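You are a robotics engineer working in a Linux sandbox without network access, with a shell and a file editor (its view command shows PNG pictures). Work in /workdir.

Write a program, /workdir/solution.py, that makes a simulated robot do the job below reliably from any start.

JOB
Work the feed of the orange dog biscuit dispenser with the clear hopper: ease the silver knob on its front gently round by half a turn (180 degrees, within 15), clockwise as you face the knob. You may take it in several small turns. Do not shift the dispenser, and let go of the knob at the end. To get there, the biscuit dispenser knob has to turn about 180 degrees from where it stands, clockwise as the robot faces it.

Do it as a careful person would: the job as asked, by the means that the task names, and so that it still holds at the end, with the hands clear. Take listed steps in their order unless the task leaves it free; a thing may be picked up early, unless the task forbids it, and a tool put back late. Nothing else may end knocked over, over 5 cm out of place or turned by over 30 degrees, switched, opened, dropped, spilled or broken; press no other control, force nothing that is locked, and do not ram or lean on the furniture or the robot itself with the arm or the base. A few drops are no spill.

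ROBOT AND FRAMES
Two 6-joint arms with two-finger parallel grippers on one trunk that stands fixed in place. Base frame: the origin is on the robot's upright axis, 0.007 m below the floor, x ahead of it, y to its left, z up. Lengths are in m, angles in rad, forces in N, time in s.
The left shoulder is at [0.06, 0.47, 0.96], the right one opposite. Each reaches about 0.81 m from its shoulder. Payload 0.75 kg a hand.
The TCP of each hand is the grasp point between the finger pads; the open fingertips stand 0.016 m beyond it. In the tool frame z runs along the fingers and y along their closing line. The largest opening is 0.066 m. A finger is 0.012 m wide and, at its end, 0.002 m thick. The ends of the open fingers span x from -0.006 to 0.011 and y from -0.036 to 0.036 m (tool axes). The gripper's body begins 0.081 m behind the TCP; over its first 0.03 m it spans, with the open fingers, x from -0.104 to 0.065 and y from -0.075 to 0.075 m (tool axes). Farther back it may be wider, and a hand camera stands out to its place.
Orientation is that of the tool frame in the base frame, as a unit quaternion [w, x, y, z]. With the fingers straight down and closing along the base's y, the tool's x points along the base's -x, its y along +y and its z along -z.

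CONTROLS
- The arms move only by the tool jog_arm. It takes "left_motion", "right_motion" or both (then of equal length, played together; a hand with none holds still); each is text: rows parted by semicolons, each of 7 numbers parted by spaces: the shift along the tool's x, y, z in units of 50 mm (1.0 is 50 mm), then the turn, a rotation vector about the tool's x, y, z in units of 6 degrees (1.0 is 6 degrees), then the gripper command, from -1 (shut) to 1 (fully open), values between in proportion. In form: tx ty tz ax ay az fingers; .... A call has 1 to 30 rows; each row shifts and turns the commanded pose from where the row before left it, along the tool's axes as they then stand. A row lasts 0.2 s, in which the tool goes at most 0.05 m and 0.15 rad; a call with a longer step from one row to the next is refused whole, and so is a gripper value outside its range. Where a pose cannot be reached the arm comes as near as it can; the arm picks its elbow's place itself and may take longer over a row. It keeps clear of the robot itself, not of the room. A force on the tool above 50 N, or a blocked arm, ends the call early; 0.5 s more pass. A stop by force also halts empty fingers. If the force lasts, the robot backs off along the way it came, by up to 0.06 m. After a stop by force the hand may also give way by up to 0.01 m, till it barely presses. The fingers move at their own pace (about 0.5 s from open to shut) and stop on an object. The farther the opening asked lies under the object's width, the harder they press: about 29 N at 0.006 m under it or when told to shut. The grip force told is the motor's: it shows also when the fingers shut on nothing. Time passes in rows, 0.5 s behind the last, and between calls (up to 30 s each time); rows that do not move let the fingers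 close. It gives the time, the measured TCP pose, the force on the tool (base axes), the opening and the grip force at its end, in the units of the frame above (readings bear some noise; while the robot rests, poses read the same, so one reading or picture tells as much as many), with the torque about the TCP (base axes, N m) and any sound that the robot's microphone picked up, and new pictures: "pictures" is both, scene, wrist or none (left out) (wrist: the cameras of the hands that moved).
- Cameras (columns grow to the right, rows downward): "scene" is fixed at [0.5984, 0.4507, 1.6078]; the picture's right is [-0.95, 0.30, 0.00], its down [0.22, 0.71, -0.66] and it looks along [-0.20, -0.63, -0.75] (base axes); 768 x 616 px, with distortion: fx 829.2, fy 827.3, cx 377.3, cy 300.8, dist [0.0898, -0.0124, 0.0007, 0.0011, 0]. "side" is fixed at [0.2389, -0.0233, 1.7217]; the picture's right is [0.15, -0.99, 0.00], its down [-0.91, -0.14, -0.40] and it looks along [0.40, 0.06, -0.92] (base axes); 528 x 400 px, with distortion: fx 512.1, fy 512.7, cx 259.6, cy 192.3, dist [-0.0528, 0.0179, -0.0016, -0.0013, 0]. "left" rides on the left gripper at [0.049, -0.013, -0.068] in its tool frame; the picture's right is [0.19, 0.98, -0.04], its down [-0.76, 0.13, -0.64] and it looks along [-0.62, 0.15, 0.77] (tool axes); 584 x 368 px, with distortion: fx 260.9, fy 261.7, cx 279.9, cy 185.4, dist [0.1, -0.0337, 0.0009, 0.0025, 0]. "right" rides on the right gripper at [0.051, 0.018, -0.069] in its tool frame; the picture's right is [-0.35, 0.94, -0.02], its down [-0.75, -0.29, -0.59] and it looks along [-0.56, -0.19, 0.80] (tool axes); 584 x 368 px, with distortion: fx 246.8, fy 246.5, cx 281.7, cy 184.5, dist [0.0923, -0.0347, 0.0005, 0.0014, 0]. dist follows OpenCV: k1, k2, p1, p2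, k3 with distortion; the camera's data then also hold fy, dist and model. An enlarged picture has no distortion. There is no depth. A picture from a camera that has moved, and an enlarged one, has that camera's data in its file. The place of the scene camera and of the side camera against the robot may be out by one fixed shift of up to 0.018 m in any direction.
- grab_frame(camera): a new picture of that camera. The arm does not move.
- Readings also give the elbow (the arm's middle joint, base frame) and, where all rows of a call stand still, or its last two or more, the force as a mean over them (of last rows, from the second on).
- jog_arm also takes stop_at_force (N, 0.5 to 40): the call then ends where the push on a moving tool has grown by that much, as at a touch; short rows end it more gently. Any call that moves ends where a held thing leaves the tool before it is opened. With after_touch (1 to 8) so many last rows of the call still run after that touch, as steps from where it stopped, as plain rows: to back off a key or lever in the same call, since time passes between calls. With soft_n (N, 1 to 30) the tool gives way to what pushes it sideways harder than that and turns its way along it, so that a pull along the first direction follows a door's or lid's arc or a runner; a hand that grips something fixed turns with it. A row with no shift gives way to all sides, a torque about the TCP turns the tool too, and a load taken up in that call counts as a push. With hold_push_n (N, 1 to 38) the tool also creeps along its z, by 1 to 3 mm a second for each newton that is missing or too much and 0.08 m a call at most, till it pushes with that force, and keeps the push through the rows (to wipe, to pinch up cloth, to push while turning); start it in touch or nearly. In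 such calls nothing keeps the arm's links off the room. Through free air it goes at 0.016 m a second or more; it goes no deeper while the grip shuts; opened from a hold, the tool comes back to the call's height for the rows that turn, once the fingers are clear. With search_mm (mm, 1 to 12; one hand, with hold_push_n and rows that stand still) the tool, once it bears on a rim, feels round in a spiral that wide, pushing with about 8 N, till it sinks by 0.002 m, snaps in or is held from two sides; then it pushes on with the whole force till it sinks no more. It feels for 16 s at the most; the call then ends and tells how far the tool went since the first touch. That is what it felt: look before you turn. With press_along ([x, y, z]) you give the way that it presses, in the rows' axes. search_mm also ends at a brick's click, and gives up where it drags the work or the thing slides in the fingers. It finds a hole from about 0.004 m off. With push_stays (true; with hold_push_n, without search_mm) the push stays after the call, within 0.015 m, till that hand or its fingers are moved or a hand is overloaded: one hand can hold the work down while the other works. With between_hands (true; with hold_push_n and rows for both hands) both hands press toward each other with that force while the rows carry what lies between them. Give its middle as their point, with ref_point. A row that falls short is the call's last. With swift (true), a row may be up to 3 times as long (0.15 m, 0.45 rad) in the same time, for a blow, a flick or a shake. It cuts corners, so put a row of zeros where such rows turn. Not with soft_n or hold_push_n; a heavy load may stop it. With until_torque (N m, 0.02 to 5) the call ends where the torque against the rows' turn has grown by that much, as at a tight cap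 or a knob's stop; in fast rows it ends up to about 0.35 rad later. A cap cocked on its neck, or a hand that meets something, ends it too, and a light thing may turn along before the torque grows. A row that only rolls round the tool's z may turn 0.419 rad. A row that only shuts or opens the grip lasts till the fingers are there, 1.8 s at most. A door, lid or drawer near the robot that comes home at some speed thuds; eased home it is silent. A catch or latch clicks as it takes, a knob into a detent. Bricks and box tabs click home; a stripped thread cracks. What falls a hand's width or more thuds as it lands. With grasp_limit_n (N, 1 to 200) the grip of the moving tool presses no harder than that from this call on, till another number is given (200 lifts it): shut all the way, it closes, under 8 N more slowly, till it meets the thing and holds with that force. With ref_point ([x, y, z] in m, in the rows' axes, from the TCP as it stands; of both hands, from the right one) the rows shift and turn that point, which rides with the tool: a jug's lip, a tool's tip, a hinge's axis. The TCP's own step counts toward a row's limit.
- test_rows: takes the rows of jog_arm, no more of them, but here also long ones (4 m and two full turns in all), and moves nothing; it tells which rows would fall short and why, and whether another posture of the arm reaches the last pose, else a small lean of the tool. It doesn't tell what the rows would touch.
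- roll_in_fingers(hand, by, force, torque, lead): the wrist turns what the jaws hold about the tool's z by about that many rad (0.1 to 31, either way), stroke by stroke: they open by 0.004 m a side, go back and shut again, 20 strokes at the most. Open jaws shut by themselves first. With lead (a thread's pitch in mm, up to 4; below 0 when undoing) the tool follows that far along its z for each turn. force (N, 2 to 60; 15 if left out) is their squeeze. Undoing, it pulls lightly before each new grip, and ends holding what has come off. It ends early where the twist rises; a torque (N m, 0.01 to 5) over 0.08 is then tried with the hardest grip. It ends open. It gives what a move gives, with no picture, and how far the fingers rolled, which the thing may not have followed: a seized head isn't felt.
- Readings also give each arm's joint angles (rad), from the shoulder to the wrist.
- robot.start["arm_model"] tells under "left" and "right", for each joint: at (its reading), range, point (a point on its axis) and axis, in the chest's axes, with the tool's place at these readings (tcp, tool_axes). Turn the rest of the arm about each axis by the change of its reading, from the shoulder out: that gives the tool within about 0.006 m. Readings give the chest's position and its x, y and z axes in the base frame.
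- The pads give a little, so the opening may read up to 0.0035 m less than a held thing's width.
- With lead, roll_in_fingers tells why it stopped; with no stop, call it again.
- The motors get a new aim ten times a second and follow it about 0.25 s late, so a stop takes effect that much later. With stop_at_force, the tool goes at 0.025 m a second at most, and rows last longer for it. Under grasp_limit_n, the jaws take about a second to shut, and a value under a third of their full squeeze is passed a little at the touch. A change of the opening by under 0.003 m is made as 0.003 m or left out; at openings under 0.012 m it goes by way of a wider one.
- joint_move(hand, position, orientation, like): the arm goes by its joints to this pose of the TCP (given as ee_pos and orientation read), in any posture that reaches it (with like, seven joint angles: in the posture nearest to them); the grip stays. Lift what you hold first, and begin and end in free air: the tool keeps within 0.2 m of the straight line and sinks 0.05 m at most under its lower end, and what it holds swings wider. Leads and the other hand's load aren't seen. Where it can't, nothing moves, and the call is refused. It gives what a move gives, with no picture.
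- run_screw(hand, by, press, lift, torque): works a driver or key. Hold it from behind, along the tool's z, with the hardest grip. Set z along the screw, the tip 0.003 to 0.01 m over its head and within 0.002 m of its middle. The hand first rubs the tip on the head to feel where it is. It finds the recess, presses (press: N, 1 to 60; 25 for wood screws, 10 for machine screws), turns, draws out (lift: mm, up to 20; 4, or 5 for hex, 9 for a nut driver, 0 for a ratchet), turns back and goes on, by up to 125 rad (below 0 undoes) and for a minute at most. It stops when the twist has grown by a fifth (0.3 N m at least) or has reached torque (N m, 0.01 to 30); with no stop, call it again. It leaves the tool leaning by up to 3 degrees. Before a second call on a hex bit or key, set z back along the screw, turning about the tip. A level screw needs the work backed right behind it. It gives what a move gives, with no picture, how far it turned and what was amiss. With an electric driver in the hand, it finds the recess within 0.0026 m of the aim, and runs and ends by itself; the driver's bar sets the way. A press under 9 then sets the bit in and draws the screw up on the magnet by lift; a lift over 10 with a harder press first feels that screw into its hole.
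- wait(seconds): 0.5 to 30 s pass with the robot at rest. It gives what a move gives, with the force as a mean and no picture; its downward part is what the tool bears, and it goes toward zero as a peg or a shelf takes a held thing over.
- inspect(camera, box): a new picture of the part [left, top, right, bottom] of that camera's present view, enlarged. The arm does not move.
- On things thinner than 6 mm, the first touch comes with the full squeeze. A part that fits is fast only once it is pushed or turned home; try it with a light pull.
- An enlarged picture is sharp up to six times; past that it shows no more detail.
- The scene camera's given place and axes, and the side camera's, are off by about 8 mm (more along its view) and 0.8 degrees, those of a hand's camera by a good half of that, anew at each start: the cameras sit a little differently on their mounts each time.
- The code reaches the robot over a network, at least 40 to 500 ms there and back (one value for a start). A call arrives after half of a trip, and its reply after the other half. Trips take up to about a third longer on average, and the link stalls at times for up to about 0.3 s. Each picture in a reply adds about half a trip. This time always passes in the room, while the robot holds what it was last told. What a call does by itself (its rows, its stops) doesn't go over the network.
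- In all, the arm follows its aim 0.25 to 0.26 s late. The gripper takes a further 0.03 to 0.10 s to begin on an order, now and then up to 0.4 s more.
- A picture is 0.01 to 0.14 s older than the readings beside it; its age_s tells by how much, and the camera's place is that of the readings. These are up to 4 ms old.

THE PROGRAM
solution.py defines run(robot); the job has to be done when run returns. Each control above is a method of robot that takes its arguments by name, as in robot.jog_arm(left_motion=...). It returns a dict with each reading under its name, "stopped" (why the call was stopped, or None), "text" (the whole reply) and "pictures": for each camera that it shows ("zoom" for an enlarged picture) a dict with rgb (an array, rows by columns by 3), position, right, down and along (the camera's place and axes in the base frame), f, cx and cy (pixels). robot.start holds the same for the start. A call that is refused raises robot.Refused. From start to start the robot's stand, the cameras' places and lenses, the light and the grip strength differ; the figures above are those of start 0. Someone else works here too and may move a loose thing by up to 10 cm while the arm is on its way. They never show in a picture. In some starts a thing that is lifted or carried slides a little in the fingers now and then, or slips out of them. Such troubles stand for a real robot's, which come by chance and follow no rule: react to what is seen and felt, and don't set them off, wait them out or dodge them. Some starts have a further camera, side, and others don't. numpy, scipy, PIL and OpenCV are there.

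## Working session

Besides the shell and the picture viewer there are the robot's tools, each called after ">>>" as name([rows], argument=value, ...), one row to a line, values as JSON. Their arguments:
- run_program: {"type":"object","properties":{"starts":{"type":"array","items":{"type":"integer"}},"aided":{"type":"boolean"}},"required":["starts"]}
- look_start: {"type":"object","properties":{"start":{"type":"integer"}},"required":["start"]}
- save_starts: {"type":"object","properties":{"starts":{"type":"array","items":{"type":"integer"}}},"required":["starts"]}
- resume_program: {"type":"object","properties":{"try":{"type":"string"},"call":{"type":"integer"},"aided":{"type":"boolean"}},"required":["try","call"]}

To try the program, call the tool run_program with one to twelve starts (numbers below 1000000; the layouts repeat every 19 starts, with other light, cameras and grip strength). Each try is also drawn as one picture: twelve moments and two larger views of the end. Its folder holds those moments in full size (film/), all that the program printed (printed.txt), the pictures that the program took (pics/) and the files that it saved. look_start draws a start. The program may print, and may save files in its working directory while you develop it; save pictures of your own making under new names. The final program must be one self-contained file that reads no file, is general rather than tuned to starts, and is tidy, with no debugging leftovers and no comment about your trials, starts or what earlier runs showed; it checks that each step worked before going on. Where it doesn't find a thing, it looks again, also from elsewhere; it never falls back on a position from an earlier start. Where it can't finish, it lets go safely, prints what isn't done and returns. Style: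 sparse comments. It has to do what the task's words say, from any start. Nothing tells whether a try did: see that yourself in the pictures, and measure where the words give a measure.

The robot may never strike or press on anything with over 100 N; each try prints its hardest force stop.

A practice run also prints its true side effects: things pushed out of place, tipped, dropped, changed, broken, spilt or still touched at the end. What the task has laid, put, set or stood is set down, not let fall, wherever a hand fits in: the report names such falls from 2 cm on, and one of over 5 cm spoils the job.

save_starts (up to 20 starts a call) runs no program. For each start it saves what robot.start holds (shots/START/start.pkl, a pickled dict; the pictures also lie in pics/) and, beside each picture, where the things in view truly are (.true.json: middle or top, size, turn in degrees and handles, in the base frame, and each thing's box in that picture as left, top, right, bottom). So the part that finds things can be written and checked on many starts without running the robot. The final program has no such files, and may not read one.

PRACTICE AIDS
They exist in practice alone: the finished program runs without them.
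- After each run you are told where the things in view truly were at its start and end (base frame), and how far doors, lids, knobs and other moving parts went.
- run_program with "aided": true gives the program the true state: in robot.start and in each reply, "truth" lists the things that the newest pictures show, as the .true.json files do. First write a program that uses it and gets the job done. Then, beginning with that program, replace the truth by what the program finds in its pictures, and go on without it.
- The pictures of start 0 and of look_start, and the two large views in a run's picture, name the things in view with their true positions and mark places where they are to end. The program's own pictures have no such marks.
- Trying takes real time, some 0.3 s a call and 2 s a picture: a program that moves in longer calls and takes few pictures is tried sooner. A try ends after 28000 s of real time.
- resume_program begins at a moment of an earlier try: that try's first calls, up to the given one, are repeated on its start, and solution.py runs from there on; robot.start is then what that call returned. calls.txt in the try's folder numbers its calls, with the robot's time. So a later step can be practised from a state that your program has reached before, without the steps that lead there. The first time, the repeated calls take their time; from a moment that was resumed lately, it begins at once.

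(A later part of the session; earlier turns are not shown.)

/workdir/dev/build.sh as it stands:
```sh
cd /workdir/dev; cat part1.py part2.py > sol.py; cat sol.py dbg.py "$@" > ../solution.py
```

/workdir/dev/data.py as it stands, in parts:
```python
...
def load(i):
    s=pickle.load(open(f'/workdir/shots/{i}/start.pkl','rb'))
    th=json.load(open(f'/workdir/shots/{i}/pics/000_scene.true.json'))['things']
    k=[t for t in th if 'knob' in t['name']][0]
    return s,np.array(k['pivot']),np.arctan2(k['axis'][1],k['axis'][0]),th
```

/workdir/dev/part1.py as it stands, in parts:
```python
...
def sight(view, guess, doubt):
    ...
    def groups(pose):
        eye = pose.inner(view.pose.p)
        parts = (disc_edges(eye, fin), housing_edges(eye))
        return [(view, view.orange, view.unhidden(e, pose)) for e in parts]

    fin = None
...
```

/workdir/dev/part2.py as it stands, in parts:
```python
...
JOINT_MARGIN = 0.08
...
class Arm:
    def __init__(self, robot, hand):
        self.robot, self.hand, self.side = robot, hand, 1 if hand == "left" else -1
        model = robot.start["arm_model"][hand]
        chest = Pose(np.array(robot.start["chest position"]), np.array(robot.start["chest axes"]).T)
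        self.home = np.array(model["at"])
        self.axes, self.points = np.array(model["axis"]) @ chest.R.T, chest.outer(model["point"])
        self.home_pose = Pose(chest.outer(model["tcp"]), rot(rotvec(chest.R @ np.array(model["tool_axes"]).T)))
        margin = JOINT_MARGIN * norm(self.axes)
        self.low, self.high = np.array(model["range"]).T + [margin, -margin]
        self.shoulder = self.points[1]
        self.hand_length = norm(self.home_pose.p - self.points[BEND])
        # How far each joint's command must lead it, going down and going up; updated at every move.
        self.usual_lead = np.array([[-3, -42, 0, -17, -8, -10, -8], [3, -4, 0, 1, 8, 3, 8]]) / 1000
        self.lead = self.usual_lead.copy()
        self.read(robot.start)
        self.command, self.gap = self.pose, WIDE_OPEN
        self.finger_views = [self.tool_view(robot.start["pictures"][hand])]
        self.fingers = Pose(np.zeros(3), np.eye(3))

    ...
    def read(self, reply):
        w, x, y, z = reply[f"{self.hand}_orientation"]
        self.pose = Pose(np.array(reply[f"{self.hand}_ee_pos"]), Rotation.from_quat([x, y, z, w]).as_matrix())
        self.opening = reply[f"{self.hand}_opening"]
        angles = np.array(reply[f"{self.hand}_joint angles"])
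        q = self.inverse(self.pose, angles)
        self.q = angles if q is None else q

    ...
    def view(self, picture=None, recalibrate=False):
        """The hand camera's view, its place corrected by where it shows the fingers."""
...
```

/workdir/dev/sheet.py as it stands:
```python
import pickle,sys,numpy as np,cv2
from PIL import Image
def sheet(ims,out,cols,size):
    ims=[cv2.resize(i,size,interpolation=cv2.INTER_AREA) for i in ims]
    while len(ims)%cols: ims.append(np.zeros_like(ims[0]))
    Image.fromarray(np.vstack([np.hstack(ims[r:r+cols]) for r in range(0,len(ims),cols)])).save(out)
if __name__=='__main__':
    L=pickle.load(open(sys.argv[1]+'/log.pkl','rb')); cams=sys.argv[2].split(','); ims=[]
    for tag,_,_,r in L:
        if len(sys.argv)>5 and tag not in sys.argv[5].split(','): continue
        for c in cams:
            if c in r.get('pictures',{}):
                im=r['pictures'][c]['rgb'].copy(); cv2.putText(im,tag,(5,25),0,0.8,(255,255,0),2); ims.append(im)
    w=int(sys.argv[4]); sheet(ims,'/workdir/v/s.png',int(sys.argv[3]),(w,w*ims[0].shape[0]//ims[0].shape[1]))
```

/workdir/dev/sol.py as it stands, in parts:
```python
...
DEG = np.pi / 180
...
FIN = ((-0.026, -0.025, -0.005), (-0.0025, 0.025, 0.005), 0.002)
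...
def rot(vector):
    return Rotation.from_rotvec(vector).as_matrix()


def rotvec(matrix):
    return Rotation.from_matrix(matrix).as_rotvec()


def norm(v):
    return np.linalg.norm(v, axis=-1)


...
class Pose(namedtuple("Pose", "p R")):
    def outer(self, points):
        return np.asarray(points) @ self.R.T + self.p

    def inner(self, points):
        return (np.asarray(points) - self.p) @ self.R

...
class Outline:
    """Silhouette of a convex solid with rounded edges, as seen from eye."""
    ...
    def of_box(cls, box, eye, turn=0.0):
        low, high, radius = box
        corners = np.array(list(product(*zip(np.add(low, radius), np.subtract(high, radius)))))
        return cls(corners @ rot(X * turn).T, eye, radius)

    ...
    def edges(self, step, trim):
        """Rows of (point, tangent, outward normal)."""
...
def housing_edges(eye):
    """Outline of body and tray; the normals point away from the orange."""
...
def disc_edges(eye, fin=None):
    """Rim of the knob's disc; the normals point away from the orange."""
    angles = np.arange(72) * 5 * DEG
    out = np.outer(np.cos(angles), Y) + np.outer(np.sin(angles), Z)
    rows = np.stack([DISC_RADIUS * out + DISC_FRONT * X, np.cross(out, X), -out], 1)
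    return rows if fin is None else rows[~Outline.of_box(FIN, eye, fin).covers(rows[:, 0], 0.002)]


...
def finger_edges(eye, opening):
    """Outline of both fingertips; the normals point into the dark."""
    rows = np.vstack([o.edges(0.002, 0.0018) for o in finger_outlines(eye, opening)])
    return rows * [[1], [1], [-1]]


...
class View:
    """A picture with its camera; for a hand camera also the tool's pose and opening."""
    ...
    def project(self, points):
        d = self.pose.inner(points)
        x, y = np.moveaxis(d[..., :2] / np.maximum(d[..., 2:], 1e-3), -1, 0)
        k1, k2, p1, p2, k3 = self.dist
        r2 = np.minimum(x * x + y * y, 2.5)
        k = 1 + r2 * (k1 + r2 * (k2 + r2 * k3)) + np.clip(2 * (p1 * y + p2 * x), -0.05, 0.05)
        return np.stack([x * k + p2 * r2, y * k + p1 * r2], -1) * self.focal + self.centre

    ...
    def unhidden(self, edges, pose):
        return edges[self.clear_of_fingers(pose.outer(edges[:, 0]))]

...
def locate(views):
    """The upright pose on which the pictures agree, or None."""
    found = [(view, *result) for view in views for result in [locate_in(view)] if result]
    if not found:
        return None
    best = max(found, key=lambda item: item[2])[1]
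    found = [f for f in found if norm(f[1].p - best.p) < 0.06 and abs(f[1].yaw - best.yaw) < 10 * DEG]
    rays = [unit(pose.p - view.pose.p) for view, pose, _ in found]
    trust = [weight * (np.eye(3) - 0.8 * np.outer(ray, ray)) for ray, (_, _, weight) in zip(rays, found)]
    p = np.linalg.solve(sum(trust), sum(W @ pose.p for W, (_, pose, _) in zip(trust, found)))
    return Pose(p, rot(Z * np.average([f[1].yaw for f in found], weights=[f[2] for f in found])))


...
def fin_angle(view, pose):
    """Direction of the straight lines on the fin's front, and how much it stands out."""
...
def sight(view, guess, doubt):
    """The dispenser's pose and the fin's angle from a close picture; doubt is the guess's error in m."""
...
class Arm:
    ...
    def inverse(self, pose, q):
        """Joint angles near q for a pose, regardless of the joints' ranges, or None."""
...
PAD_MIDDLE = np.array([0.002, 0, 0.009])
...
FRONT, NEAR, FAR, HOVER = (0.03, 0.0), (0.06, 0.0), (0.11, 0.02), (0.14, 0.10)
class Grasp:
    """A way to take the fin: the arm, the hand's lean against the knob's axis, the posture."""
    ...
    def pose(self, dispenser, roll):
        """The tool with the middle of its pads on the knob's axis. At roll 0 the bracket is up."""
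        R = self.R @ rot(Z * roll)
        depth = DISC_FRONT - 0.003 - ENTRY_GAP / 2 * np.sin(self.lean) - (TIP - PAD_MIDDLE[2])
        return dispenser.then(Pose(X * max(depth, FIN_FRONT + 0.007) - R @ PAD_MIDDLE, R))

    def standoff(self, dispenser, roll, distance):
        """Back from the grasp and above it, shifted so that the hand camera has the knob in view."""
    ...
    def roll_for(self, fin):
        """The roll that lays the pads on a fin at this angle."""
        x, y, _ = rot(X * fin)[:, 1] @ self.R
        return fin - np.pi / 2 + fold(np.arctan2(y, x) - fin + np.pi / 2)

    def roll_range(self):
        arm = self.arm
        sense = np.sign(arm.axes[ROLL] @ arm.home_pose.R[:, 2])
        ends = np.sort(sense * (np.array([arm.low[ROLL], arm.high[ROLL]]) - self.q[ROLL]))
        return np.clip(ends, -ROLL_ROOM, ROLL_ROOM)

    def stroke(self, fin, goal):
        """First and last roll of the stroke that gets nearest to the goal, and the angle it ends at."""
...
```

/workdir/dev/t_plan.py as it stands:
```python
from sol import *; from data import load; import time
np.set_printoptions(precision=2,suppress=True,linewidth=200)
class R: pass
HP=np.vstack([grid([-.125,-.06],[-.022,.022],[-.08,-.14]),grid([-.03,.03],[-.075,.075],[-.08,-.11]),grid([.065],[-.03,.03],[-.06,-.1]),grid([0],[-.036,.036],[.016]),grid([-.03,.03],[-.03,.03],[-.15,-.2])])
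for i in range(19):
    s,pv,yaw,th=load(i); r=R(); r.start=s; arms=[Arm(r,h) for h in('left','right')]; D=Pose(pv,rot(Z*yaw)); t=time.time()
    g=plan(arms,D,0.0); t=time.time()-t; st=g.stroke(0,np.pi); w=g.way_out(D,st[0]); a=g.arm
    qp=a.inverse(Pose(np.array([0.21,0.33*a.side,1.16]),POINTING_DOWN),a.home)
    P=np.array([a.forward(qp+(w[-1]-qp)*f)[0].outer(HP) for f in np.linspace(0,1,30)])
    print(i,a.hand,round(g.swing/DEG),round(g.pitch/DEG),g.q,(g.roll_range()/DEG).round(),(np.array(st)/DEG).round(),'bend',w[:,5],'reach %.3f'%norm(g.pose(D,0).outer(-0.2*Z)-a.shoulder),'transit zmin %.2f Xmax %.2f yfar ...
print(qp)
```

```bash
cd /workdir/dev && export OMP_NUM_THREADS=1 && sh build.sh && cat > t_16.py <<'E'
from sol import *; from data import load; import sys
np.set_printoptions(precision=2,suppress=True,linewidth=200)
class R: pass
i=int(sys.argv[1])
s,pv,yaw,th=load(i); r=R(); r.start=s; arms=[Arm(r,h) for h in('left','right')]; D=Pose(pv,rot(Z*yaw))
for a in arms:
  for sw in range(-40,41,4):
    for pi in (0,5,10,15):
        g=Grasp(a,sw*DEG,pi*DEG); st=norm(g.pose(D,0).outer(-a.hand_length*Z)-a.shoulder)
        if st>0.612: continue
        q=a.inverse(g.pose(D,0),a.home)
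        if q is None: print(a.hand,sw,pi,round(st,3),None); continue
        g.q=(q+np.pi)%(2*np.pi)-np.pi
        print(a.hand,sw,pi,round(st,3),q,g.roll_range()/DEG, round(g.roll_for(0)/DEG))
E
python3 t_16.py 16; python3 t_plan.py 2>&1 | head -17
```

```text
left -40 0 0.583 [ 0.51  1.07  0.    0.75 -0.86 -0.37  0.82] [-112.  112.] -90
left -40 5 0.584 [ 0.51  1.05  0.    0.73  1.98  0.3  -1.99] [-112.     56.15] -92
left -40 10 0.588 [ 0.51  1.04  0.    0.69  1.54  0.28 -1.52] [-112.     83.18] -94
left -40 15 0.593 [ 0.51  1.06  0.    0.6   1.07  0.33 -1.03] [-112.   111.5] -96
left -36 0 0.579 [ 0.53  1.05  0.    0.79 -0.61 -0.32  0.59] [-112.  112.] -90
left -36 5 0.581 [ 0.53  1.03  0.    0.77 -0.91 -0.23  0.91] [-112.  112.] -92
left -36 10 0.585 [ 0.53  1.02  0.    0.73  1.63  0.19 -1.61] [-112.     78.31] -94
left -36 15 0.59 [ 0.53  1.03  0.    0.65  0.96  0.24 -0.92] [-112.  112.] -96
left -32 0 0.577 [ 0.56  1.04  0.    0.81 -0.31 -0.29  0.3 ] [-112.  112.] -90
left -32 5 0.579 [ 0.56  1.02  0.    0.79 -0.53 -0.18  0.54] [-112.  112.] -92
left -32 10 0.583 [ 0.56  1.01  0.    0.75 -1.35 -0.1   1.38] [-91.48 112.  ] -93
left -32 15 0.588 [ 0.56  1.02  0.    0.68  0.68  0.16 -0.63] [-112.  112.] -95
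left -28 0 0.577 [ 0.59  1.03  0.    0.82 -3.12  0.28  3.12] [  8.23 112.  ] -90
left -28 5 0.578 [ 0.58  1.01  0.    0.8  -3.11  0.16  3.13] [  9.03 112.  ] -91
left -28 10 0.582 [ 0.58  1.    0.    0.76 -0.02 -0.02  0.06] [-112.  112.] -93
left -28 15 0.588 [ 0.58  1.01  0.    0.69  0.07  0.12 -0.  ] [-112.  112.] -94
left -24 0 0.577 [ 0.61  1.04  0.    0.81 -2.78  0.29  2.8 ] [-10.12 112.  ] -90
left -24 5 0.579 [ 0.61  1.02  0.    0.79 -2.56  0.18  2.59] [-22.03 112.  ] -91
left -24 10 0.583 [ 0.61  1.01  0.    0.75 -1.73  0.09  1.78] [-68.41 112.  ] -92
left -24 15 0.588 [ 0.61  1.02  0.    0.68 -0.56  0.16  0.63] [-112.  112.] -93
left -20 0 0.58 [ 0.63  1.05  0.    0.78 -2.49  0.33  2.51] [-26.33 112.  ] -90
left -20 5 0.581 [ 0.63  1.03  0.    0.77 -2.18  0.24  2.22] [-43.22 112.  ] -91
left -20 10 0.585 [ 0.63  1.02  0.    0.72 -1.56  0.19  1.62] [-77.6 112. ] -92
left -20 15 0.591 [ 0.63  1.03  0.    0.65 -0.86  0.24  0.93] [-112.  112.] -93
left -16 0 0.584 [ 0.66  1.08  0.    0.73 -2.24  0.37  2.27] [-40.28 112.  ] -90
left -16 5 0.586 [ 0.66  1.06  0.    0.71 -1.92  0.3   1.97] [-57.7 112. ] -91
left -16 10 0.589 [ 0.66  1.05  0.    0.67 -1.45  0.28  1.52] [-83.38 112.  ] -91
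left -16 15 0.594 [ 0.65  1.06  0.    0.59 -0.97  0.33  1.05] [-110.17  112.  ] -92
left -12 0 0.59 [ 0.68  1.12  0.    0.65 -2.03  0.43  2.06] [-52.24 112.  ] -90
left -12 5 0.592 [ 0.68  1.1   0.    0.63 -1.73  0.38  1.78] [-68.37 112.  ] -91
left -12 10 0.595 [ 0.68  1.09  0.    0.58 -1.36  0.38  1.43] [-88.62 112.  ] -91
left -12 15 0.599 [ 0.68  1.11  0.    0.49 -0.99  0.43  1.07] [-109.1  112. ] -92
left -8 0 0.597 [ 0.7   1.18  0.    0.53 -1.83  0.49  1.87] [-63.51 112.  ] -90
left -8 5 0.599 [ 0.7   1.16  0.    0.51 -1.56  0.47  1.61] [-78.03 112.  ] -90
left -8 10 0.601 [ 0.7   1.16  0.    0.44 -1.26  0.49  1.32] [-94.95 112.  ] -91
left -8 15 0.605 [ 0.7   1.22  0.    0.26 -0.92  0.58  0.97] [-112.  112.] -91
left -4 0 0.605 [ 0.72  1.31  0.    0.27 -1.58  0.56  1.58] [-79.87 112.  ] -90
left -4 5 0.606 None
left -4 10 0.609 None
0 left -6 12 [ 0.74  1.04  0.    0.65 -1.25  0.32  1.31] [-96. 112.] [-91.  89. 180.] bend [0.31 0.35 0.41 0.39] reach 0.590 transit zmin 0.07 Xmax -0.14 yfar -0.01 0.1s
1 right 6 12 [ 0.67  1.1   0.    0.55 -1.1   0.31  1.15] [-112.  104.] [-89.  91. 180.] bend [0.31 0.33 0.38 0.34] reach 0.596 transit zmin 0.07 Xmax -0.14 yfar -0.00 0.1s
2 right 0 14 [ 0.8   0.75  0.    1.21  1.5  -0.73 -1.25] [-99. 112.] [-90.  90. 180.] bend [-0.73 -0.81 -0.88 -0.9 ] reach 0.529 transit zmin 0.08 Xmax -0.14 yfar 0.02 0.0s
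3 right 0 14 [ 0.8   0.8   0.    1.1   1.54 -0.65 -1.35] [-93. 112.] [-90.  90. 180.] bend [-0.66 -0.73 -0.8  -0.84] reach 0.544 transit zmin 0.08 Xmax -0.14 yfar 0.04 0.0s
4 left 0 14 [ 0.76  0.72  0.    1.29  1.27 -0.5  -1.1 ] [-112.  107.] [-90.  90. 180.] bend [-0.5  -0.59 -0.63 -0.63] reach 0.517 transit zmin 0.08 Xmax -0.14 yfar -0.01 0.0s
5 right 0 14 [ 1.07  0.63  0.    1.46  1.38 -0.77 -1.08] [-109.  112.] [-90.  90. 180.] bend [-0.77 -0.86 -0.92 -0.93] reach 0.488 transit zmin 0.08 Xmax -0.13 yfar 0.04 0.0s
6 right -12 10 [ 0.8   0.97  0.    0.85  1.34 -0.31 -1.29] [-96. 112.] [-91.  89. 180.] bend [-0.31 -0.43 -0.48 -0.39] reach 0.573 transit zmin 0.07 Xmax -0.14 yfar 0.03 0.3s
7 left 0 14 [ 1.05  0.69  0.    1.35  1.52 -0.89 -1.17] [-112.  104.] [-90.  90. 180.] bend [-0.89 -0.98 -1.06 -1.14] reach 0.508 transit zmin 0.08 Xmax -0.13 yfar 0.05 0.0s
8 left 0 14 [ 0.73  0.68  0.    1.33  1.34 -0.58 -1.13] [-112.  105.] [-90.  90. 180.] bend [-0.58 -0.66 -0.72 -0.74] reach 0.511 transit zmin 0.08 Xmax -0.14 yfar -0.02 0.0s
9 right 20 10 [ 0.71  1.    0.    0.77  1.54 -0.45 -1.43] [-89. 112.] [-88.  92. 180.] bend [-0.45 -0.54 -0.58 -0.49] reach 0.581 transit zmin 0.06 Xmax -0.11 yfar -0.03 0.0s
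10 left -8 18 [ 0.85  0.94  0.    0.77 -1.24  0.67  1.41] [-89. 112.] [-89.  89. 180.] bend [0.66 0.7  0.76 0.85] reach 0.581 transit zmin 0.10 Xmax -0.13 yfar 0.03 0.1s
11 right 4 12 [ 0.76  0.95  0.    0.87  1.59 -0.63 -1.43] [-89. 112.] [-89.  90. 180.] bend [-0.63 -0.71 -0.77 -0.75] reach 0.572 transit zmin 0.07 Xmax -0.14 yfar 0.01 0.1s
12 right 0 14 [ 0.82  0.86  0.    0.99  1.6  -0.58 -1.44] [-88. 112.] [-88.  90. 180.] bend [-0.58 -0.65 -0.71 -0.69] reach 0.559 transit zmin 0.08 Xmax -0.14 yfar 0.02 0.0s
13 right 2 10 [ 0.89  0.94  0.    0.85  1.56 -0.61 -1.43] [-88. 112.] [-88.  90. 180.] bend [-0.62 -0.7  -0.76 -0.73] reach 0.573 transit zmin 0.06 Xmax -0.14 yfar 0.06 0.1s
14 left -10 16 [ 0.65  0.99  0.    0.73 -1.24  0.45  1.36] [-92. 112.] [-91.  89. 180.] bend [0.45 0.47 0.52 0.56] reach 0.584 transit zmin 0.09 Xmax -0.13 yfar -0.05 0.1s
15 right 4 12 [ 0.88  0.93  0.    0.85  1.7  -1.11 -1.43] [-89. 112.] [-89.  90. 180.] bend [-1.11 -1.2  -1.27 -1.33] reach 0.573 transit zmin 0.07 Xmax -0.13 yfar 0.07 0.1s
Traceback (most recent call last):
```

```bash
cd /workdir/dev && export OMP_NUM_THREADS=1 && python3 t_plan.py 2>&1 | tail -8; cat > t_16b.py <<'E'
from sol import *; from data import load; import sys
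np.set_printoptions(precision=2,suppress=True,linewidth=200)
class R: pass
i=16
s,pv,yaw,th=load(i); r=R(); r.start=s; arms=[Arm(r,h) for h in('left','right')]; D=Pose(pv,rot(Z*yaw))
a=arms[0]
for sw,pi in ((-12,14),(-16,14),(-20,16)):
    g=Grasp(a,sw*DEG,pi*DEG); g.q=a.inverse(g.pose(D,0),a.home)
    roll=g.stroke(0,np.pi)[0]
    poses = [g.pose(D, roll)] + [g.standoff(D, roll, d) for d in (NEAR, FAR, HOVER)]
    q=g.q
    print(roll/DEG,q)
    for p in poses:
        q=a.inverse(p,q); print(p.p,q)
        if q is None: break
E
python3 t_16b.py
```

```text
14 left -10 16 [ 0.65  0.99  0.    0.73 -1.24  0.45  1.36] [-92. 112.] [-91.  89. 180.] bend [0.45 0.47 0.52 0.56] reach 0.584 transit zmin 0.09 Xmax -0.13 yfar -0.05 0.1s
15 right 4 12 [ 0.88  0.93  0.    0.85  1.7  -1.11 -1.43] [-89. 112.] [-89.  90. 180.] bend [-1.11 -1.2  -1.27 -1.33] reach 0.573 transit zmin 0.07 Xmax -0.13 yfar 0.07 0.1s
Traceback (most recent call last):
  File "/workdir/dev/t_plan.py", line 7, in <module>
    g=plan(arms,D,0.0); t=time.time()-t; st=g.stroke(0,np.pi); w=g.way_out(D,st[0]); a=g.arm
  File "/workdir/dev/sol.py", line 654, in plan
    raise Setback("the knob is out of reach")
sol.Setback: the knob is out of reach
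-91.48544019001773 [ 0.68  1.1   0.    0.52 -1.06  0.42  1.14]
[0.71 0.04 0.98] [ 0.67  1.09  0.    0.55 -1.09  0.41  2.77]
[0.65 0.06 0.99] [ 0.71  0.78  0.    1.1  -1.67  0.4   3.41]
[0.61 0.07 1.03] [ 0.76  0.58  0.    1.34 -1.75  0.45  3.51]
[0.58 0.08 1.11] [ 0.78  0.41  0.    1.34 -1.37  0.47  3.1 ]
-92.00909235781499 [ 0.65  1.05  0.    0.61 -1.06  0.31  1.14]
[0.71 0.04 0.98] [ 0.65  1.05  0.    0.63 -1.09  0.3   2.78]
[0.65 0.06 0.99] [ 0.68  0.75  0.    1.15 -1.82  0.31  3.55]
[0.61 0.08 1.03] [ 0.71  0.55  0.    1.4  -1.93  0.35  3.67]
[0.58 0.09 1.11] [ 0.73  0.37  0.    1.4  -1.4   0.35  3.12]
-92.91884133013063 [ 0.63  1.03  0.    0.63 -0.75  0.26  0.83]
[0.71 0.04 0.98] [ 0.63  1.03  0.    0.65 -0.78  0.24  2.48]
[0.66 0.07 1.  ] [ 0.65  0.73  0.    1.16 -1.78  0.19  3.51]
[0.61 0.09 1.03] [ 0.66  0.53  0.    1.41 -1.95  0.22  3.69]
[0.59 0.1  1.12] [ 0.68  0.35  0.    1.39 -1.11  0.25  2.84]
```

```bash
cd /workdir/dev && export OMP_NUM_THREADS=1 && python3 - <<'E'
s=open('part2.py').read()
s=s.replace("""        margin = JOINT_MARGIN * norm(self.axes)
""","""        margin = np.where(norm(self.axes) > 0, JOINT_MARGIN, -np.pi)
""")
open('part2.py','w').write(s)
E
sh build.sh; python3 t_plan.py 2>&1 | tail -4; wc -l part1.py part2.py
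```

```text
16 left -14 12 [ 0.67  1.07  0.    0.6  -1.23  0.34  1.31] [-96. 112.] [-91.  89. 180.] bend [0.33 0.37 0.43 0.41] reach 0.593 transit zmin 0.07 Xmax -0.14 yfar -0.04 0.1s
17 right 4 12 [ 0.8   0.96  0.    0.85  1.66 -0.96 -1.42] [-89. 112.] [-89.  90. 180.] bend [-0.96 -1.04 -1.1  -1.12] reach 0.573 transit zmin 0.07 Xmax -0.13 yfar 0.02 0.1s
18 left -10 14 [ 0.67  1.01  0.    0.71 -1.27  0.35  1.36] [-92. 112.] [-91.  89. 180.] bend [0.35 0.38 0.43 0.44] reach 0.585 transit zmin 0.08 Xmax -0.14 yfar -0.05 0.1s
[ 0.75 -0.45  0.    1.67  0.    1.92  0.75]
  387 part1.py
  437 part2.py
  824 total
```

>>> run_program(starts=[8], aided=true)

```text
start 8: the program ran to its end; ended at 151 s after 78 calls; force stops 0; side effects: none; picture: runs/008_start8/film.png
truly, at the start (base frame, m): biscuit dispenser knob middle [0.645, 0.099, 0.974], turned to 0.0 degrees (shut 0.0, open 360.0); sown seed pot middle [0.491, -0.095, 0.909], turned 94.0 degrees; sown seed pot middle [0.564, -0.205, 0.909], turned 91.0 degrees; bottle capper bell middle [0.681, 0.318, 1.137], slid to 0.0 (shut 0.0, open 0.02); biscuit dispenser middle [0.666, 0.096, 1.037], turned -99.0 degrees; sown seed pot middle [0.58, -0.318, 0.909], turned 94.0 degrees
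truly, at the end (base frame, m): biscuit dispenser knob middle [0.645, 0.099, 0.974], turned to 0.0 degrees (shut 0.0, open 360.0); biscuit dispenser middle [0.666, 0.096, 1.037], turned -99.0 degrees; bottle capper bell middle [0.681, 0.318, 1.137], slid to 0.0 (shut 0.0, open 0.02); sown seed pot middle [0.491, -0.095, 0.909], turned 94.0 degrees; bottle capper lever middle [0.633, 0.313, 1.368], turned to -0.0 degrees (shut 0.0, open 50.0); sown seed pot middle [0.564, -0.205, 0.909], turned 91.0 degrees; cider bottle middle [0.665, 0.473, 0.974], turned -41.0 degrees; heated propagator switch middle [0.687, -0.214, 0.908], turned to -12.0 degrees (shut -12.0, open 12.0); sown seed pot middle [0.58, -0.318, 0.909], turned 94.0 degrees
truly, parts that move: biscuit dispenser knob turns from 0 (shut) to 360 (open) degrees: 0 at the start, 0 to 0 on the way, 0 at the end; bottle capper bell slides from 0 (shut) to 20 (open) mm: 0 at the start, 0 to 0 on the way, 0 at the end; bottle capper lever turns from 0 (shut) to 50 (open) degrees: -0 at the start, -0 to -0 on the way, -0 at the end; heated propagator switch turns from -12 (shut) to 12 (open) degrees: -12 at the start, -12 to -12 on the way, -12 at the end; heated propagator lid turns from 0 (shut) to 62 (open) degrees: -0 at the start, -0 to -0 on the way, -0 at the end
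Starting over: the hand camera does not show the knob where it was expected.
Starting over: the hand camera does not show the knob where it was expected.
Starting over: the hand camera does not show the knob where it was expected.
Starting over: the hand camera does not show the knob where it was expected.
Starting over: the hand camera does not show the knob where it was expected.
Not done: the knob is turned about 0 of 180 degrees; the hand camera does not show the knob where it was expected.
```

```bash
cd /workdir && head -40 runs/008_start8/dbg.txt; python3 dev/sheet.py runs/008_start8 left 3 584 
```

```text
  #1 joint_move left t=1.5 F [ 6.5 -7.9  8.5] o 0.0659 0.0   (0.0, [0.653, 0.098, 0.974])
  #2 joint_move right t=3.5 F [6.3 6.6 7. ] o 0.0659 0.0   (0.0, [0.653, 0.098, 0.974])
locate (array([650.1,  97.9, 987.4]), np.float64(-8.3))
plan left 0 14 [0.74, 0.66, 0.0, 1.33, 1.39, -0.59, -1.19] [-112.   102.4]
  #5 joint_move left t=11.0 F [-5.1  9.1 -1. ] o 0.0659 0.0   (0.0, [0.653, 0.098, 0.974])
calib [ 1.1 -5.  -6.1] [-0.1 -0.2 -0. ]
sight#6 [651.3  91.8 976.8] d [  1.1  -6.  -10.5] rot [-2.2 -1.5 -8.4] fin 0.0 pad [-150.8    0.9  143. ]
  #7 jog_arm left t=14.8 F [ 1.1 -2.   6.5] o 0.0659 0.0   (0.0, [0.653, 0.098, 0.974])
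move err [0.  1.1 0.3] [-0.2 -0.2  0.1] [[-2, 3], [-42, -3], [-17, -4], [2, 8], [-7, 3]]
calib [ 1.1 -5.1 -6. ] [ 0.3 -0.   0.1]
sight#8 [653.9  96.9 973.9] d [ 2.6  5.1 -2.9] rot [-2.7  0.3 -7.8] fin 0.0 pad [-126.3   -4.3   45.9]
plan left 0 14 [0.73, 0.69, 0.0, 1.32, 1.35, -0.58, -1.1] [-112.   107.5]
  #9 jog_arm left t=17.5 F [-12.   11.1   2.1] o 0.0359 0.1   (0.0, [0.653, 0.098, 0.974])
move err [ 0.   1.2 -1.1] [-0.2  0.3  0.2] [[0, 3], [-42, -2], [-20, -4], [2, 3], [-7, 1]]
calib [ 1.2 -4.7 -6.3] [ 0.8 -0.1  0.6]
sight#10 [653.6  98.2 973.5] d [-0.3  1.3 -0.4] rot [-3.1  0.8 -7.7] fin 0.0 pad [-74.9   0.1  13.1]
  #11 jog_arm left t=20.0 F [-13.6  11.1   2.6] o 0.0359 0.1   (0.0, [0.653, 0.098, 0.974])
move err [-0.6 -0.8 -0.6] [-0.2 -0.1 -0.1] [[-2, 3], [-42, -3], [-21, -4], [2, 10], [-7, 2]]
sight#12 [652.3  97.9 974. ] d [-1.3 -0.3  0.5] rot [-3.2  1.  -8.5] fin -0.5 pad [-45.2  -1.    6.1]
  #13 jog_arm left t=23.1 F [-14.2  12.7   1.1] o 0.0359 0.2   (0.0, [0.653, 0.098, 0.974])
move err [-0.2 -0.7 -0.1] [0.4 0.1 0.2] [[-5, 3], [-42, -6], [-14, -4], [2, -6], [-7, 8]]
  #15 jog_arm left t=26.9 F [ 15.6 -12.4  -4.9] o 0.0359 0.0   (0.0, [0.653, 0.098, 0.974])
move err [ 0.2 -1.1 -2.1] [ 0.2  0.1 -0.1] [[-5, 2], [-48, -6], [-14, -1], [3, -6], [-6, 8]]
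  #16 jog_arm left t=29.6 F [ 3.   0.6 -8.1] o 0.0659 0.0   (0.0, [0.653, 0.098, 0.974])
move err [-0.3  0.8  4.2] [-0.5 -0.1  0.1] [[-5, 2], [-42, -6], [-10, -1], [3, -11], [-5, 8]]
  #17 joint_move left t=33.4 F [ 5.8 -7.4  6.9] o 0.0659 0.0   (0.0, [0.653, 0.098, 0.974])
locate (array([650.1,  97.8, 987.4]), np.float64(-8.3))
plan left 0 14 [0.74, 0.66, 0.0, 1.33, 1.39, -0.59, -1.19] [-112.   102.3]
  #20 joint_move left t=40.8 F [-3.   8.1  0.2] o 0.0659 0.1   (0.0, [0.653, 0.098, 0.974])
calib [ 1.  -4.6 -5.9] [ 0.2 -0.1  0.3]
sight#21 [650.3  91.4 976. ] d [  0.1  -6.5 -11.3] rot [-2.4 -1.3 -8.2] fin -0.5 pad [-150.     1.4  143.9]
  #22 jog_arm left t=44.6 F [ 1.  -2.7  5.5] o 0.0659 0.1   (0.0, [0.653, 0.098, 0.974])
move err [0.7 1.6 1. ] [-0.4  0.3 -0. ] [[0, 2], [-42, 0], [-10, -2], [-2, -11], [-14, 8]]
calib [ 1.1 -4.6 -6.2] [ 0.7 -0.2  0.5]
sight#23 [653.8  96.3 973.1] d [ 3.5  4.9 -3. ] rot [-3.2  0.8 -7.9] fin 0.0 pad [-127.    -4.6   45.9]
plan left 0 14 [0.73, 0.69, 0.0, 1.32, 1.36, -0.57, -1.1] [-112.   107.1]
  #24 jog_arm left t=47.3 F [-12.8  10.3   2.8] o 0.0359 0.1   (0.0, [0.653, 0.098, 0.974])
move err [-1.6 -2.4 -4.2] [-0.1  0.4 -0.4] [[-3, 2], [-42, -5], [-13, -2], [-2, -5], [-14, 2]]
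calib [ 1.  -4.9 -5.9] [ 0.2 -0.1  0.1]
sight#25 [653.2  98.1 974.4] d [-0.5  1.8  1.3] rot [-2.8  0.1 -7.9] fin 0.5 pad [-75.4  -4.    9.6]
```

View /workdir/v/s.png

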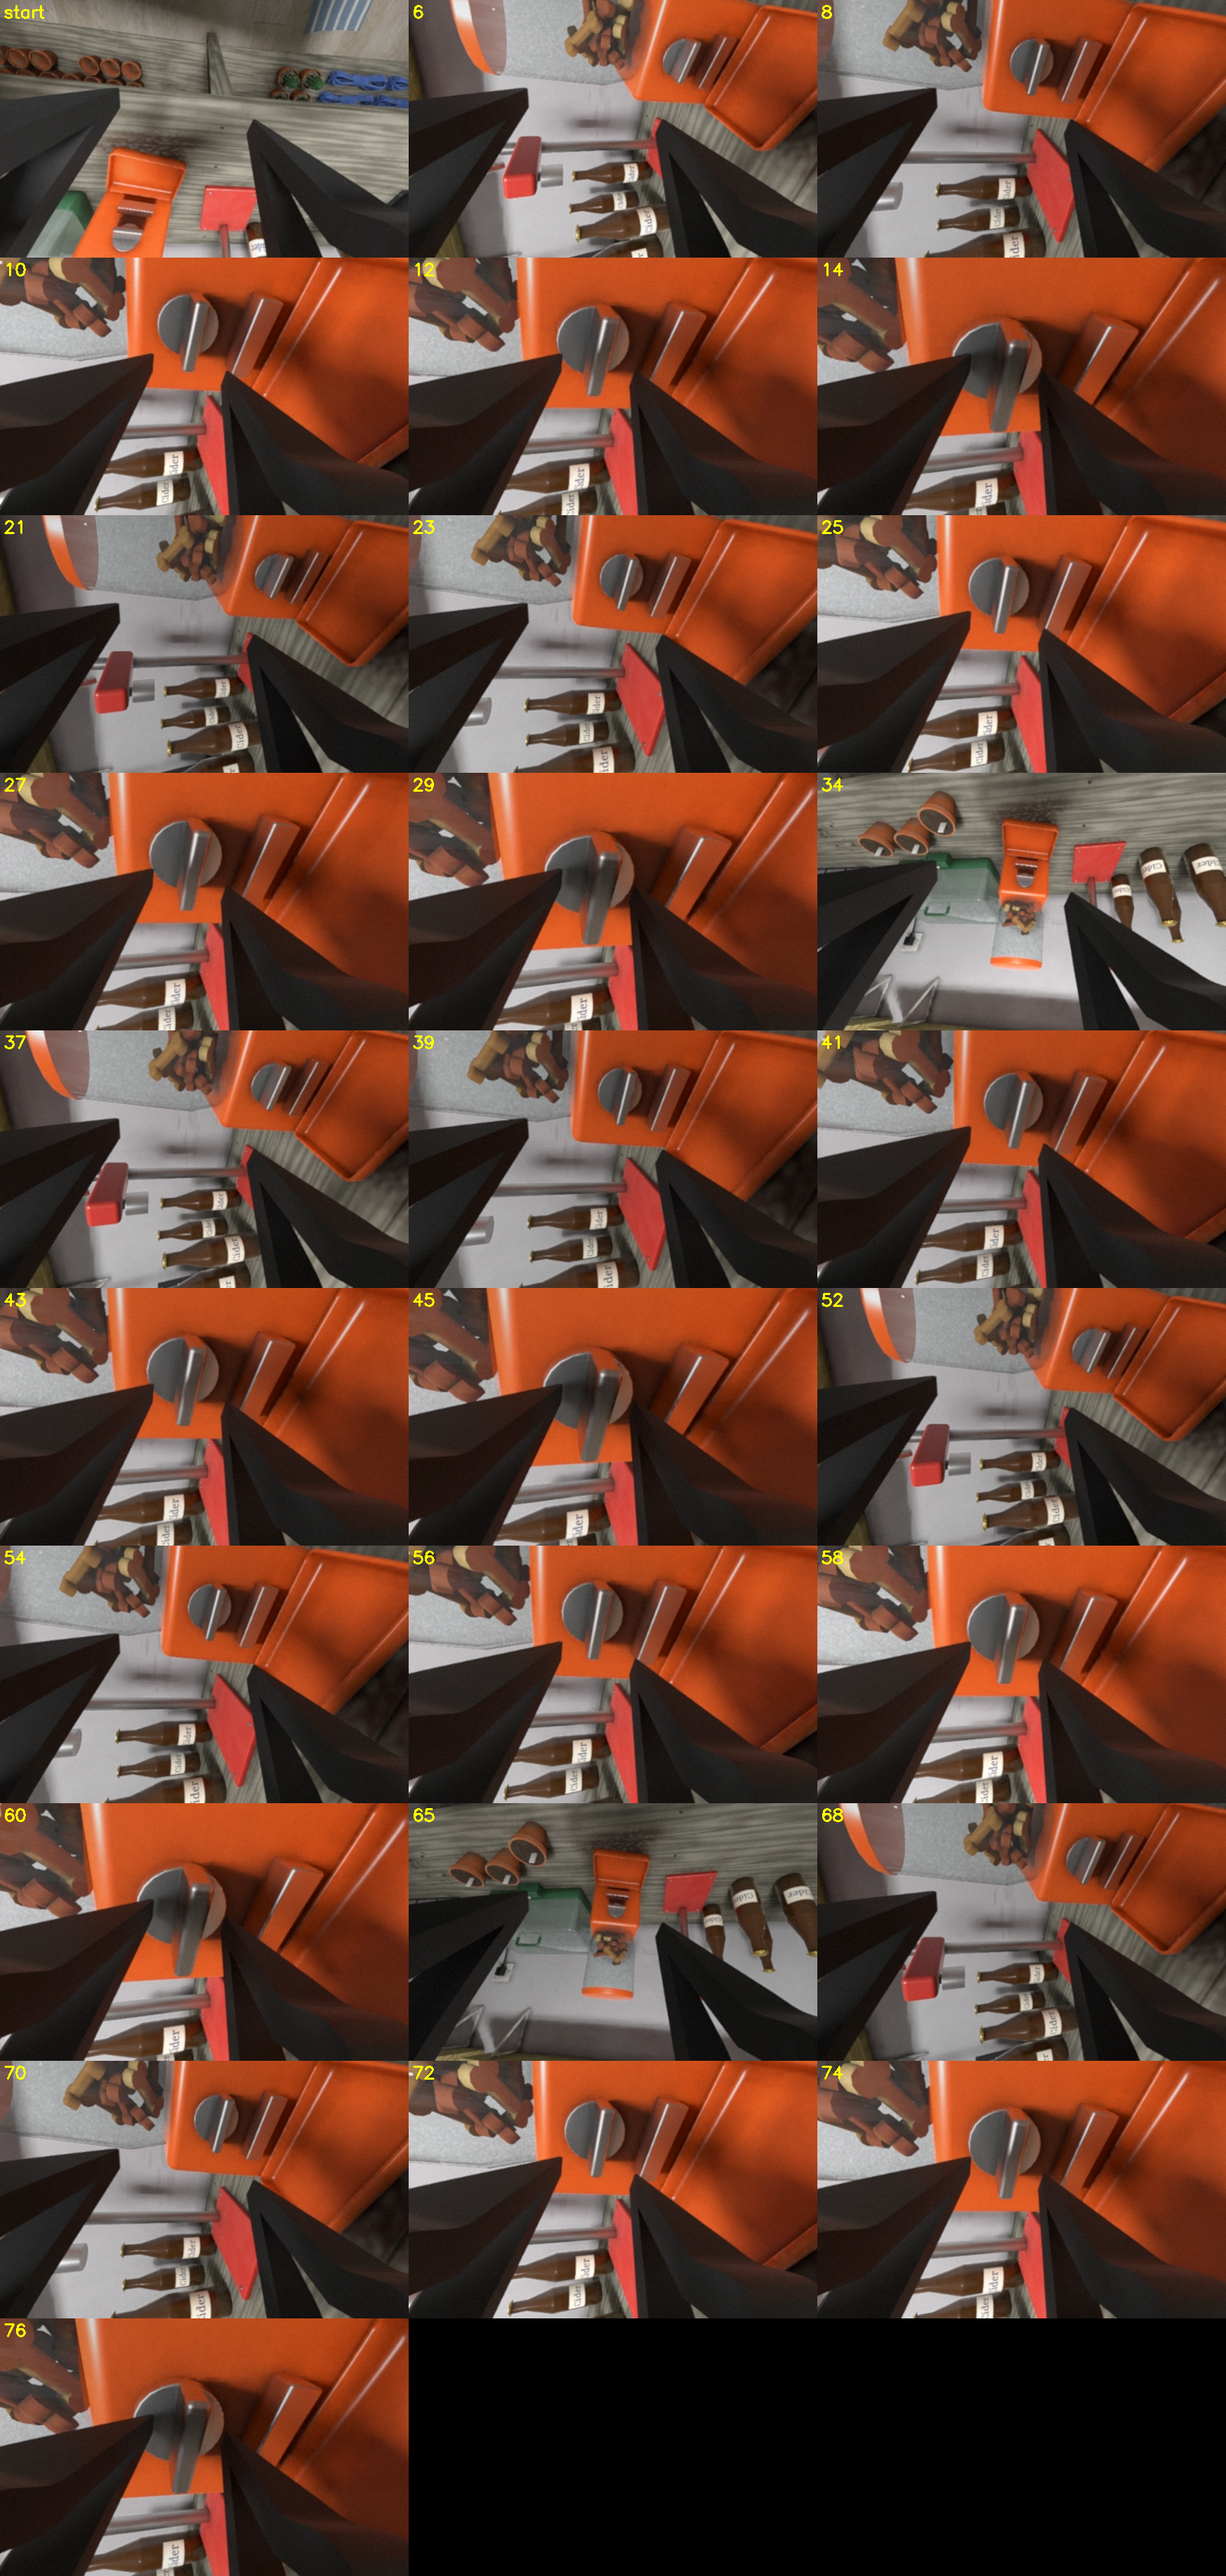

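```bash
cd /workdir/dev && export OMP_NUM_THREADS=1 && cat > t_sight.py <<'E'
import sol; from sol import *; import pickle,sys
from sheet import sheet
np.set_printoptions(precision=1,suppress=True,linewidth=200)
last={}
_al=sol.align
def al(*a,**k):
    r=_al(*a,**k); last['r']=r; return r
sol.align=al
def views(d):
    L=pickle.load(open(d+'/log.pkl','rb')); S=pickle.load(open(d+'/sights.pkl','rb'))
    for n,cp,tp,op,g,doubt,res in S:
        pics=L[n][3]['pictures']; pic=pics.get('left') or pics.get('right')
        v=View(pic,Pose(*tp),op); v.pose=Pose(*cp); yield n,pic,v,Pose(*g),doubt,res
def draw(pic,v,p,f,tag,k=2):
    im=cv2.resize(pic['rgb'],None,fx=k,fy=k,interpolation=cv2.INTER_CUBIC); eye=p.inner(v.pose.p)
    for e,P,c in ((v.unhidden(disc_edges(eye,f),p),p,(0,255,0)),(v.unhidden(housing_edges(eye),p),p,(0,255,255)),(Outline.of_box(FIN,eye,f or 0).edges(0.003,0),p,(255,0,255)),(finger_edges(v.tool.inner(v.pose.p),v.opening),v.tool,(255,255,0))):
        for u in v.project(P.outer(e[:,0])):
            if abs(u).max()<3000: cv2.circle(im,tuple(int(x) for x in ((u+.5)*k-.5)*8),10,c,-1,16,3)
    cv2.putText(im,tag,(5,35),0,1.1,(255,255,0),2); return im
if __name__=='__main__':
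    ims=[]
    for a in sys.argv[1:]:
        d,*tags=a.split(',')
        for n,pic,v,g,doubt,res in views('/workdir/runs/'+d):
            if tags and str(n) not in tags: continue
            try: p,f=sol.sight(v,g,doubt); ok='ok'
            except Setback: p=last['r'][0]; f=None; ok='FAIL'
            fa,cl=fin_angle(v,p)
            print(d,n,ok,p.p*1000,(p.p-g.p)*1000,rotvec(p.R)/DEG,last['r'][1].tolist(),round(fa/DEG,1),round(cl,1),p.inner(v.tool.outer(PAD_MIDDLE))*1000)
            ims.append(draw(pic,v,p,fa,f'{d} {n} {ok}'))
    c=2 if len(ims)<=4 else 3
    w=1500//c
    sheet(ims[:12],'/workdir/v/s.png',c,(w,w*368//584))
E
python3 t_sight.py 008_start8,12,14,29,45
```

```text
008_start8 12 ok [652.3  97.9 974. ] [-1.3 -0.3  0.5] [-3.2  1.  -8.5] [[27, 47], [29, 35]] -0.5 9.0 [-45.2  -1.    6.1]
008_start8 14 FAIL [651.3  97.4 974.7] [-1.  -0.4  0.7] [-1.4 -0.6 -8.8] [[15, 40], [26, 32]] -1.0 4.4 [-16.   -0.2  -0.4]
008_start8 29 FAIL [651.   97.5 975.1] [-1.5 -0.   0.6] [-1.1 -1.2 -8.8] [[16, 40], [24, 31]] -0.5 5.5 [-16.2   0.6  -0.6]
008_start8 45 FAIL [650.3  97.3 974.4] [-1.9 -0.6  0.6] [-1.  -0.9 -8.8] [[14, 37], [25, 32]] -0.5 4.0 [-15.2   0.1  -0.3]
```

View /workdir/v/s.png

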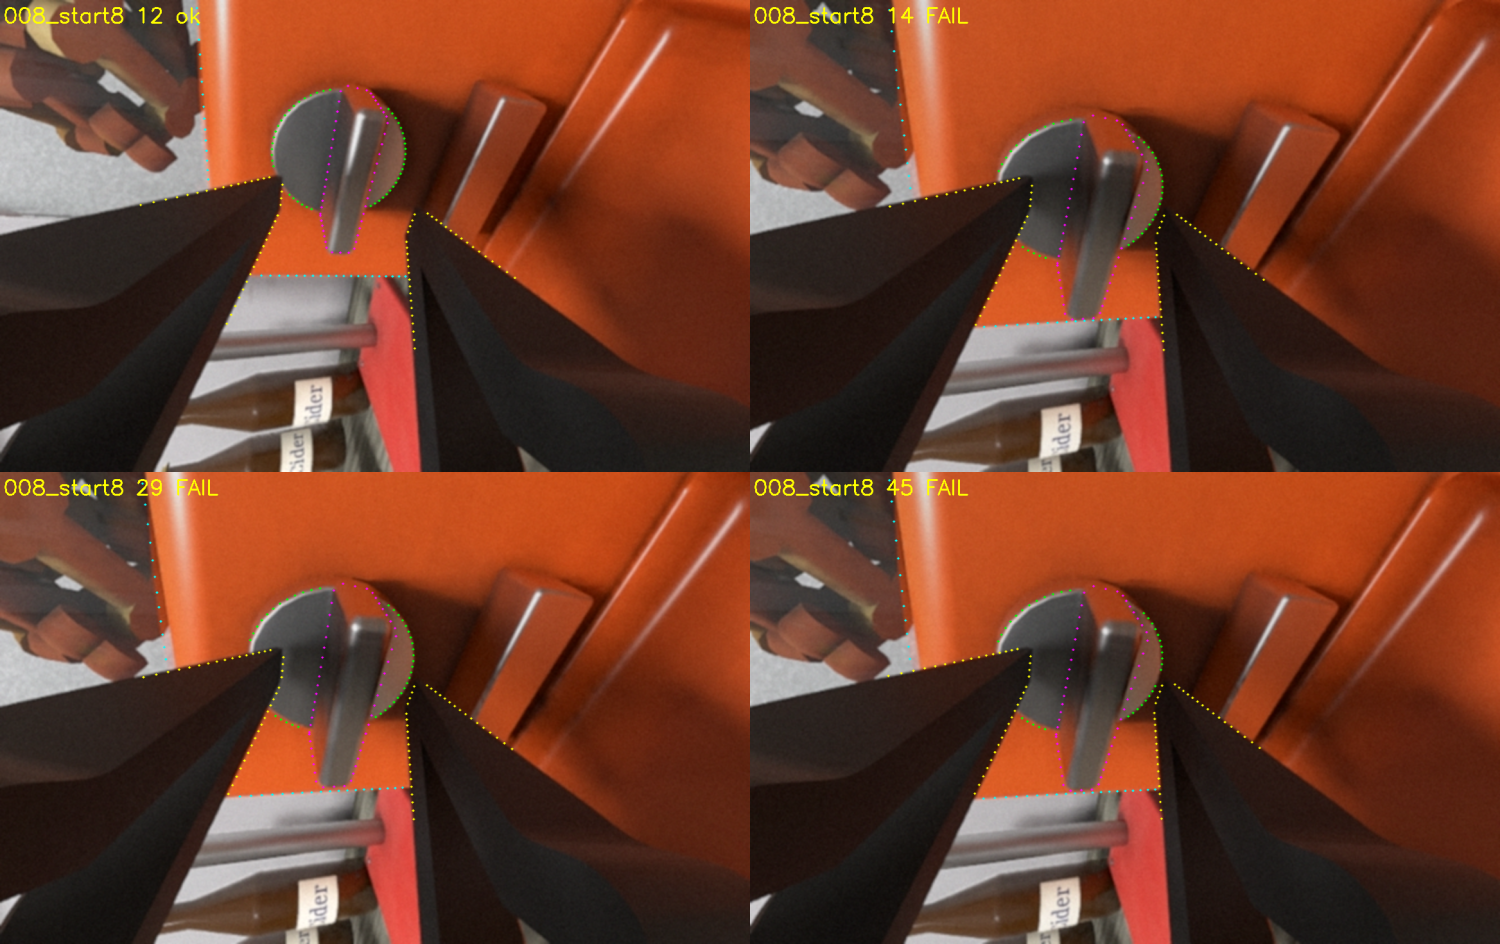

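```bash
cd /workdir/dev && export OMP_NUM_THREADS=1 && python3 - <<'E'
s=open('part1.py').read()
s=s.replace("""        parts = (disc_edges(eye, fin), housing_edges(eye))
        return [(view, view.orange, view.unhidden(e, pose)) for e in parts]
""","""        parts = ((view.orange[:1] * 2, disc_edges(eye, fin)), (view.orange, housing_edges(eye)))
        return [(view, images, view.unhidden(e, pose)) for images, e in parts]
""")
open('part1.py','w').write(s)
E
sh build.sh; python3 t_sight.py 008_start8,6,8,10,12,14,29,45,60,76
```

```text
008_start8 6 ok [651.6  91.8 977. ] [  1.5  -6.1 -10.4] [-2.2 -1.3 -8.3] [[29, 29], [73, 74]] 0.0 7.0 [-151.6    1.2  142.4]
008_start8 8 ok [653.4  96.5 973.6] [ 2.2  4.7 -3.2] [-2.5 -0.2 -7.7] [[47, 48], [57, 57]] 0.0 15.9 [-125.6   -3.4   47.2]
008_start8 10 ok [651.7  97.5 973.6] [-2.2  0.6 -0.3] [-2.2 -0.1 -8.2] [[50, 50], [21, 25]] -1.0 16.7 [-72.9   0.6  14.1]
008_start8 12 ok [652.1  97.9 974.1] [-1.5 -0.3  0.6] [-3.2  1.3 -8.6] [[46, 47], [28, 34]] 0.0 9.1 [-45.   -1.    5.7]
008_start8 14 ok [651.   97.4 974.8] [-1.3 -0.5  0.8] [-1.6 -0.2 -8.9] [[34, 40], [24, 32]] -1.0 4.6 [-15.7  -0.2  -0.6]
008_start8 29 ok [650.4  97.4 975.2] [-2.  -0.1  0.7] [-1.2 -0.9 -9. ] [[35, 40], [24, 31]] -0.5 5.4 [-15.7   0.7  -0.7]
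008_start8 45 ok [650.2  97.4 974.5] [-2.  -0.5  0.7] [-1.2 -0.6 -8.9] [[32, 37], [25, 32]] -0.5 4.1 [-15.1   0.1  -0.5]
008_start8 60 ok [650.1  97.5 974.9] [-1.5 -0.2  0.5] [-0.5 -1.6 -9.2] [[31, 37], [27, 32]] -1.5 4.6 [-15.3  -0.1   0.1]
008_start8 76 ok [649.8  97.2 974.4] [-2.6 -0.5  0.2] [-0.  -2.  -9.1] [[31, 37], [24, 31]] -1.5 4.8 [-13.8   0.2  -0.9]
```

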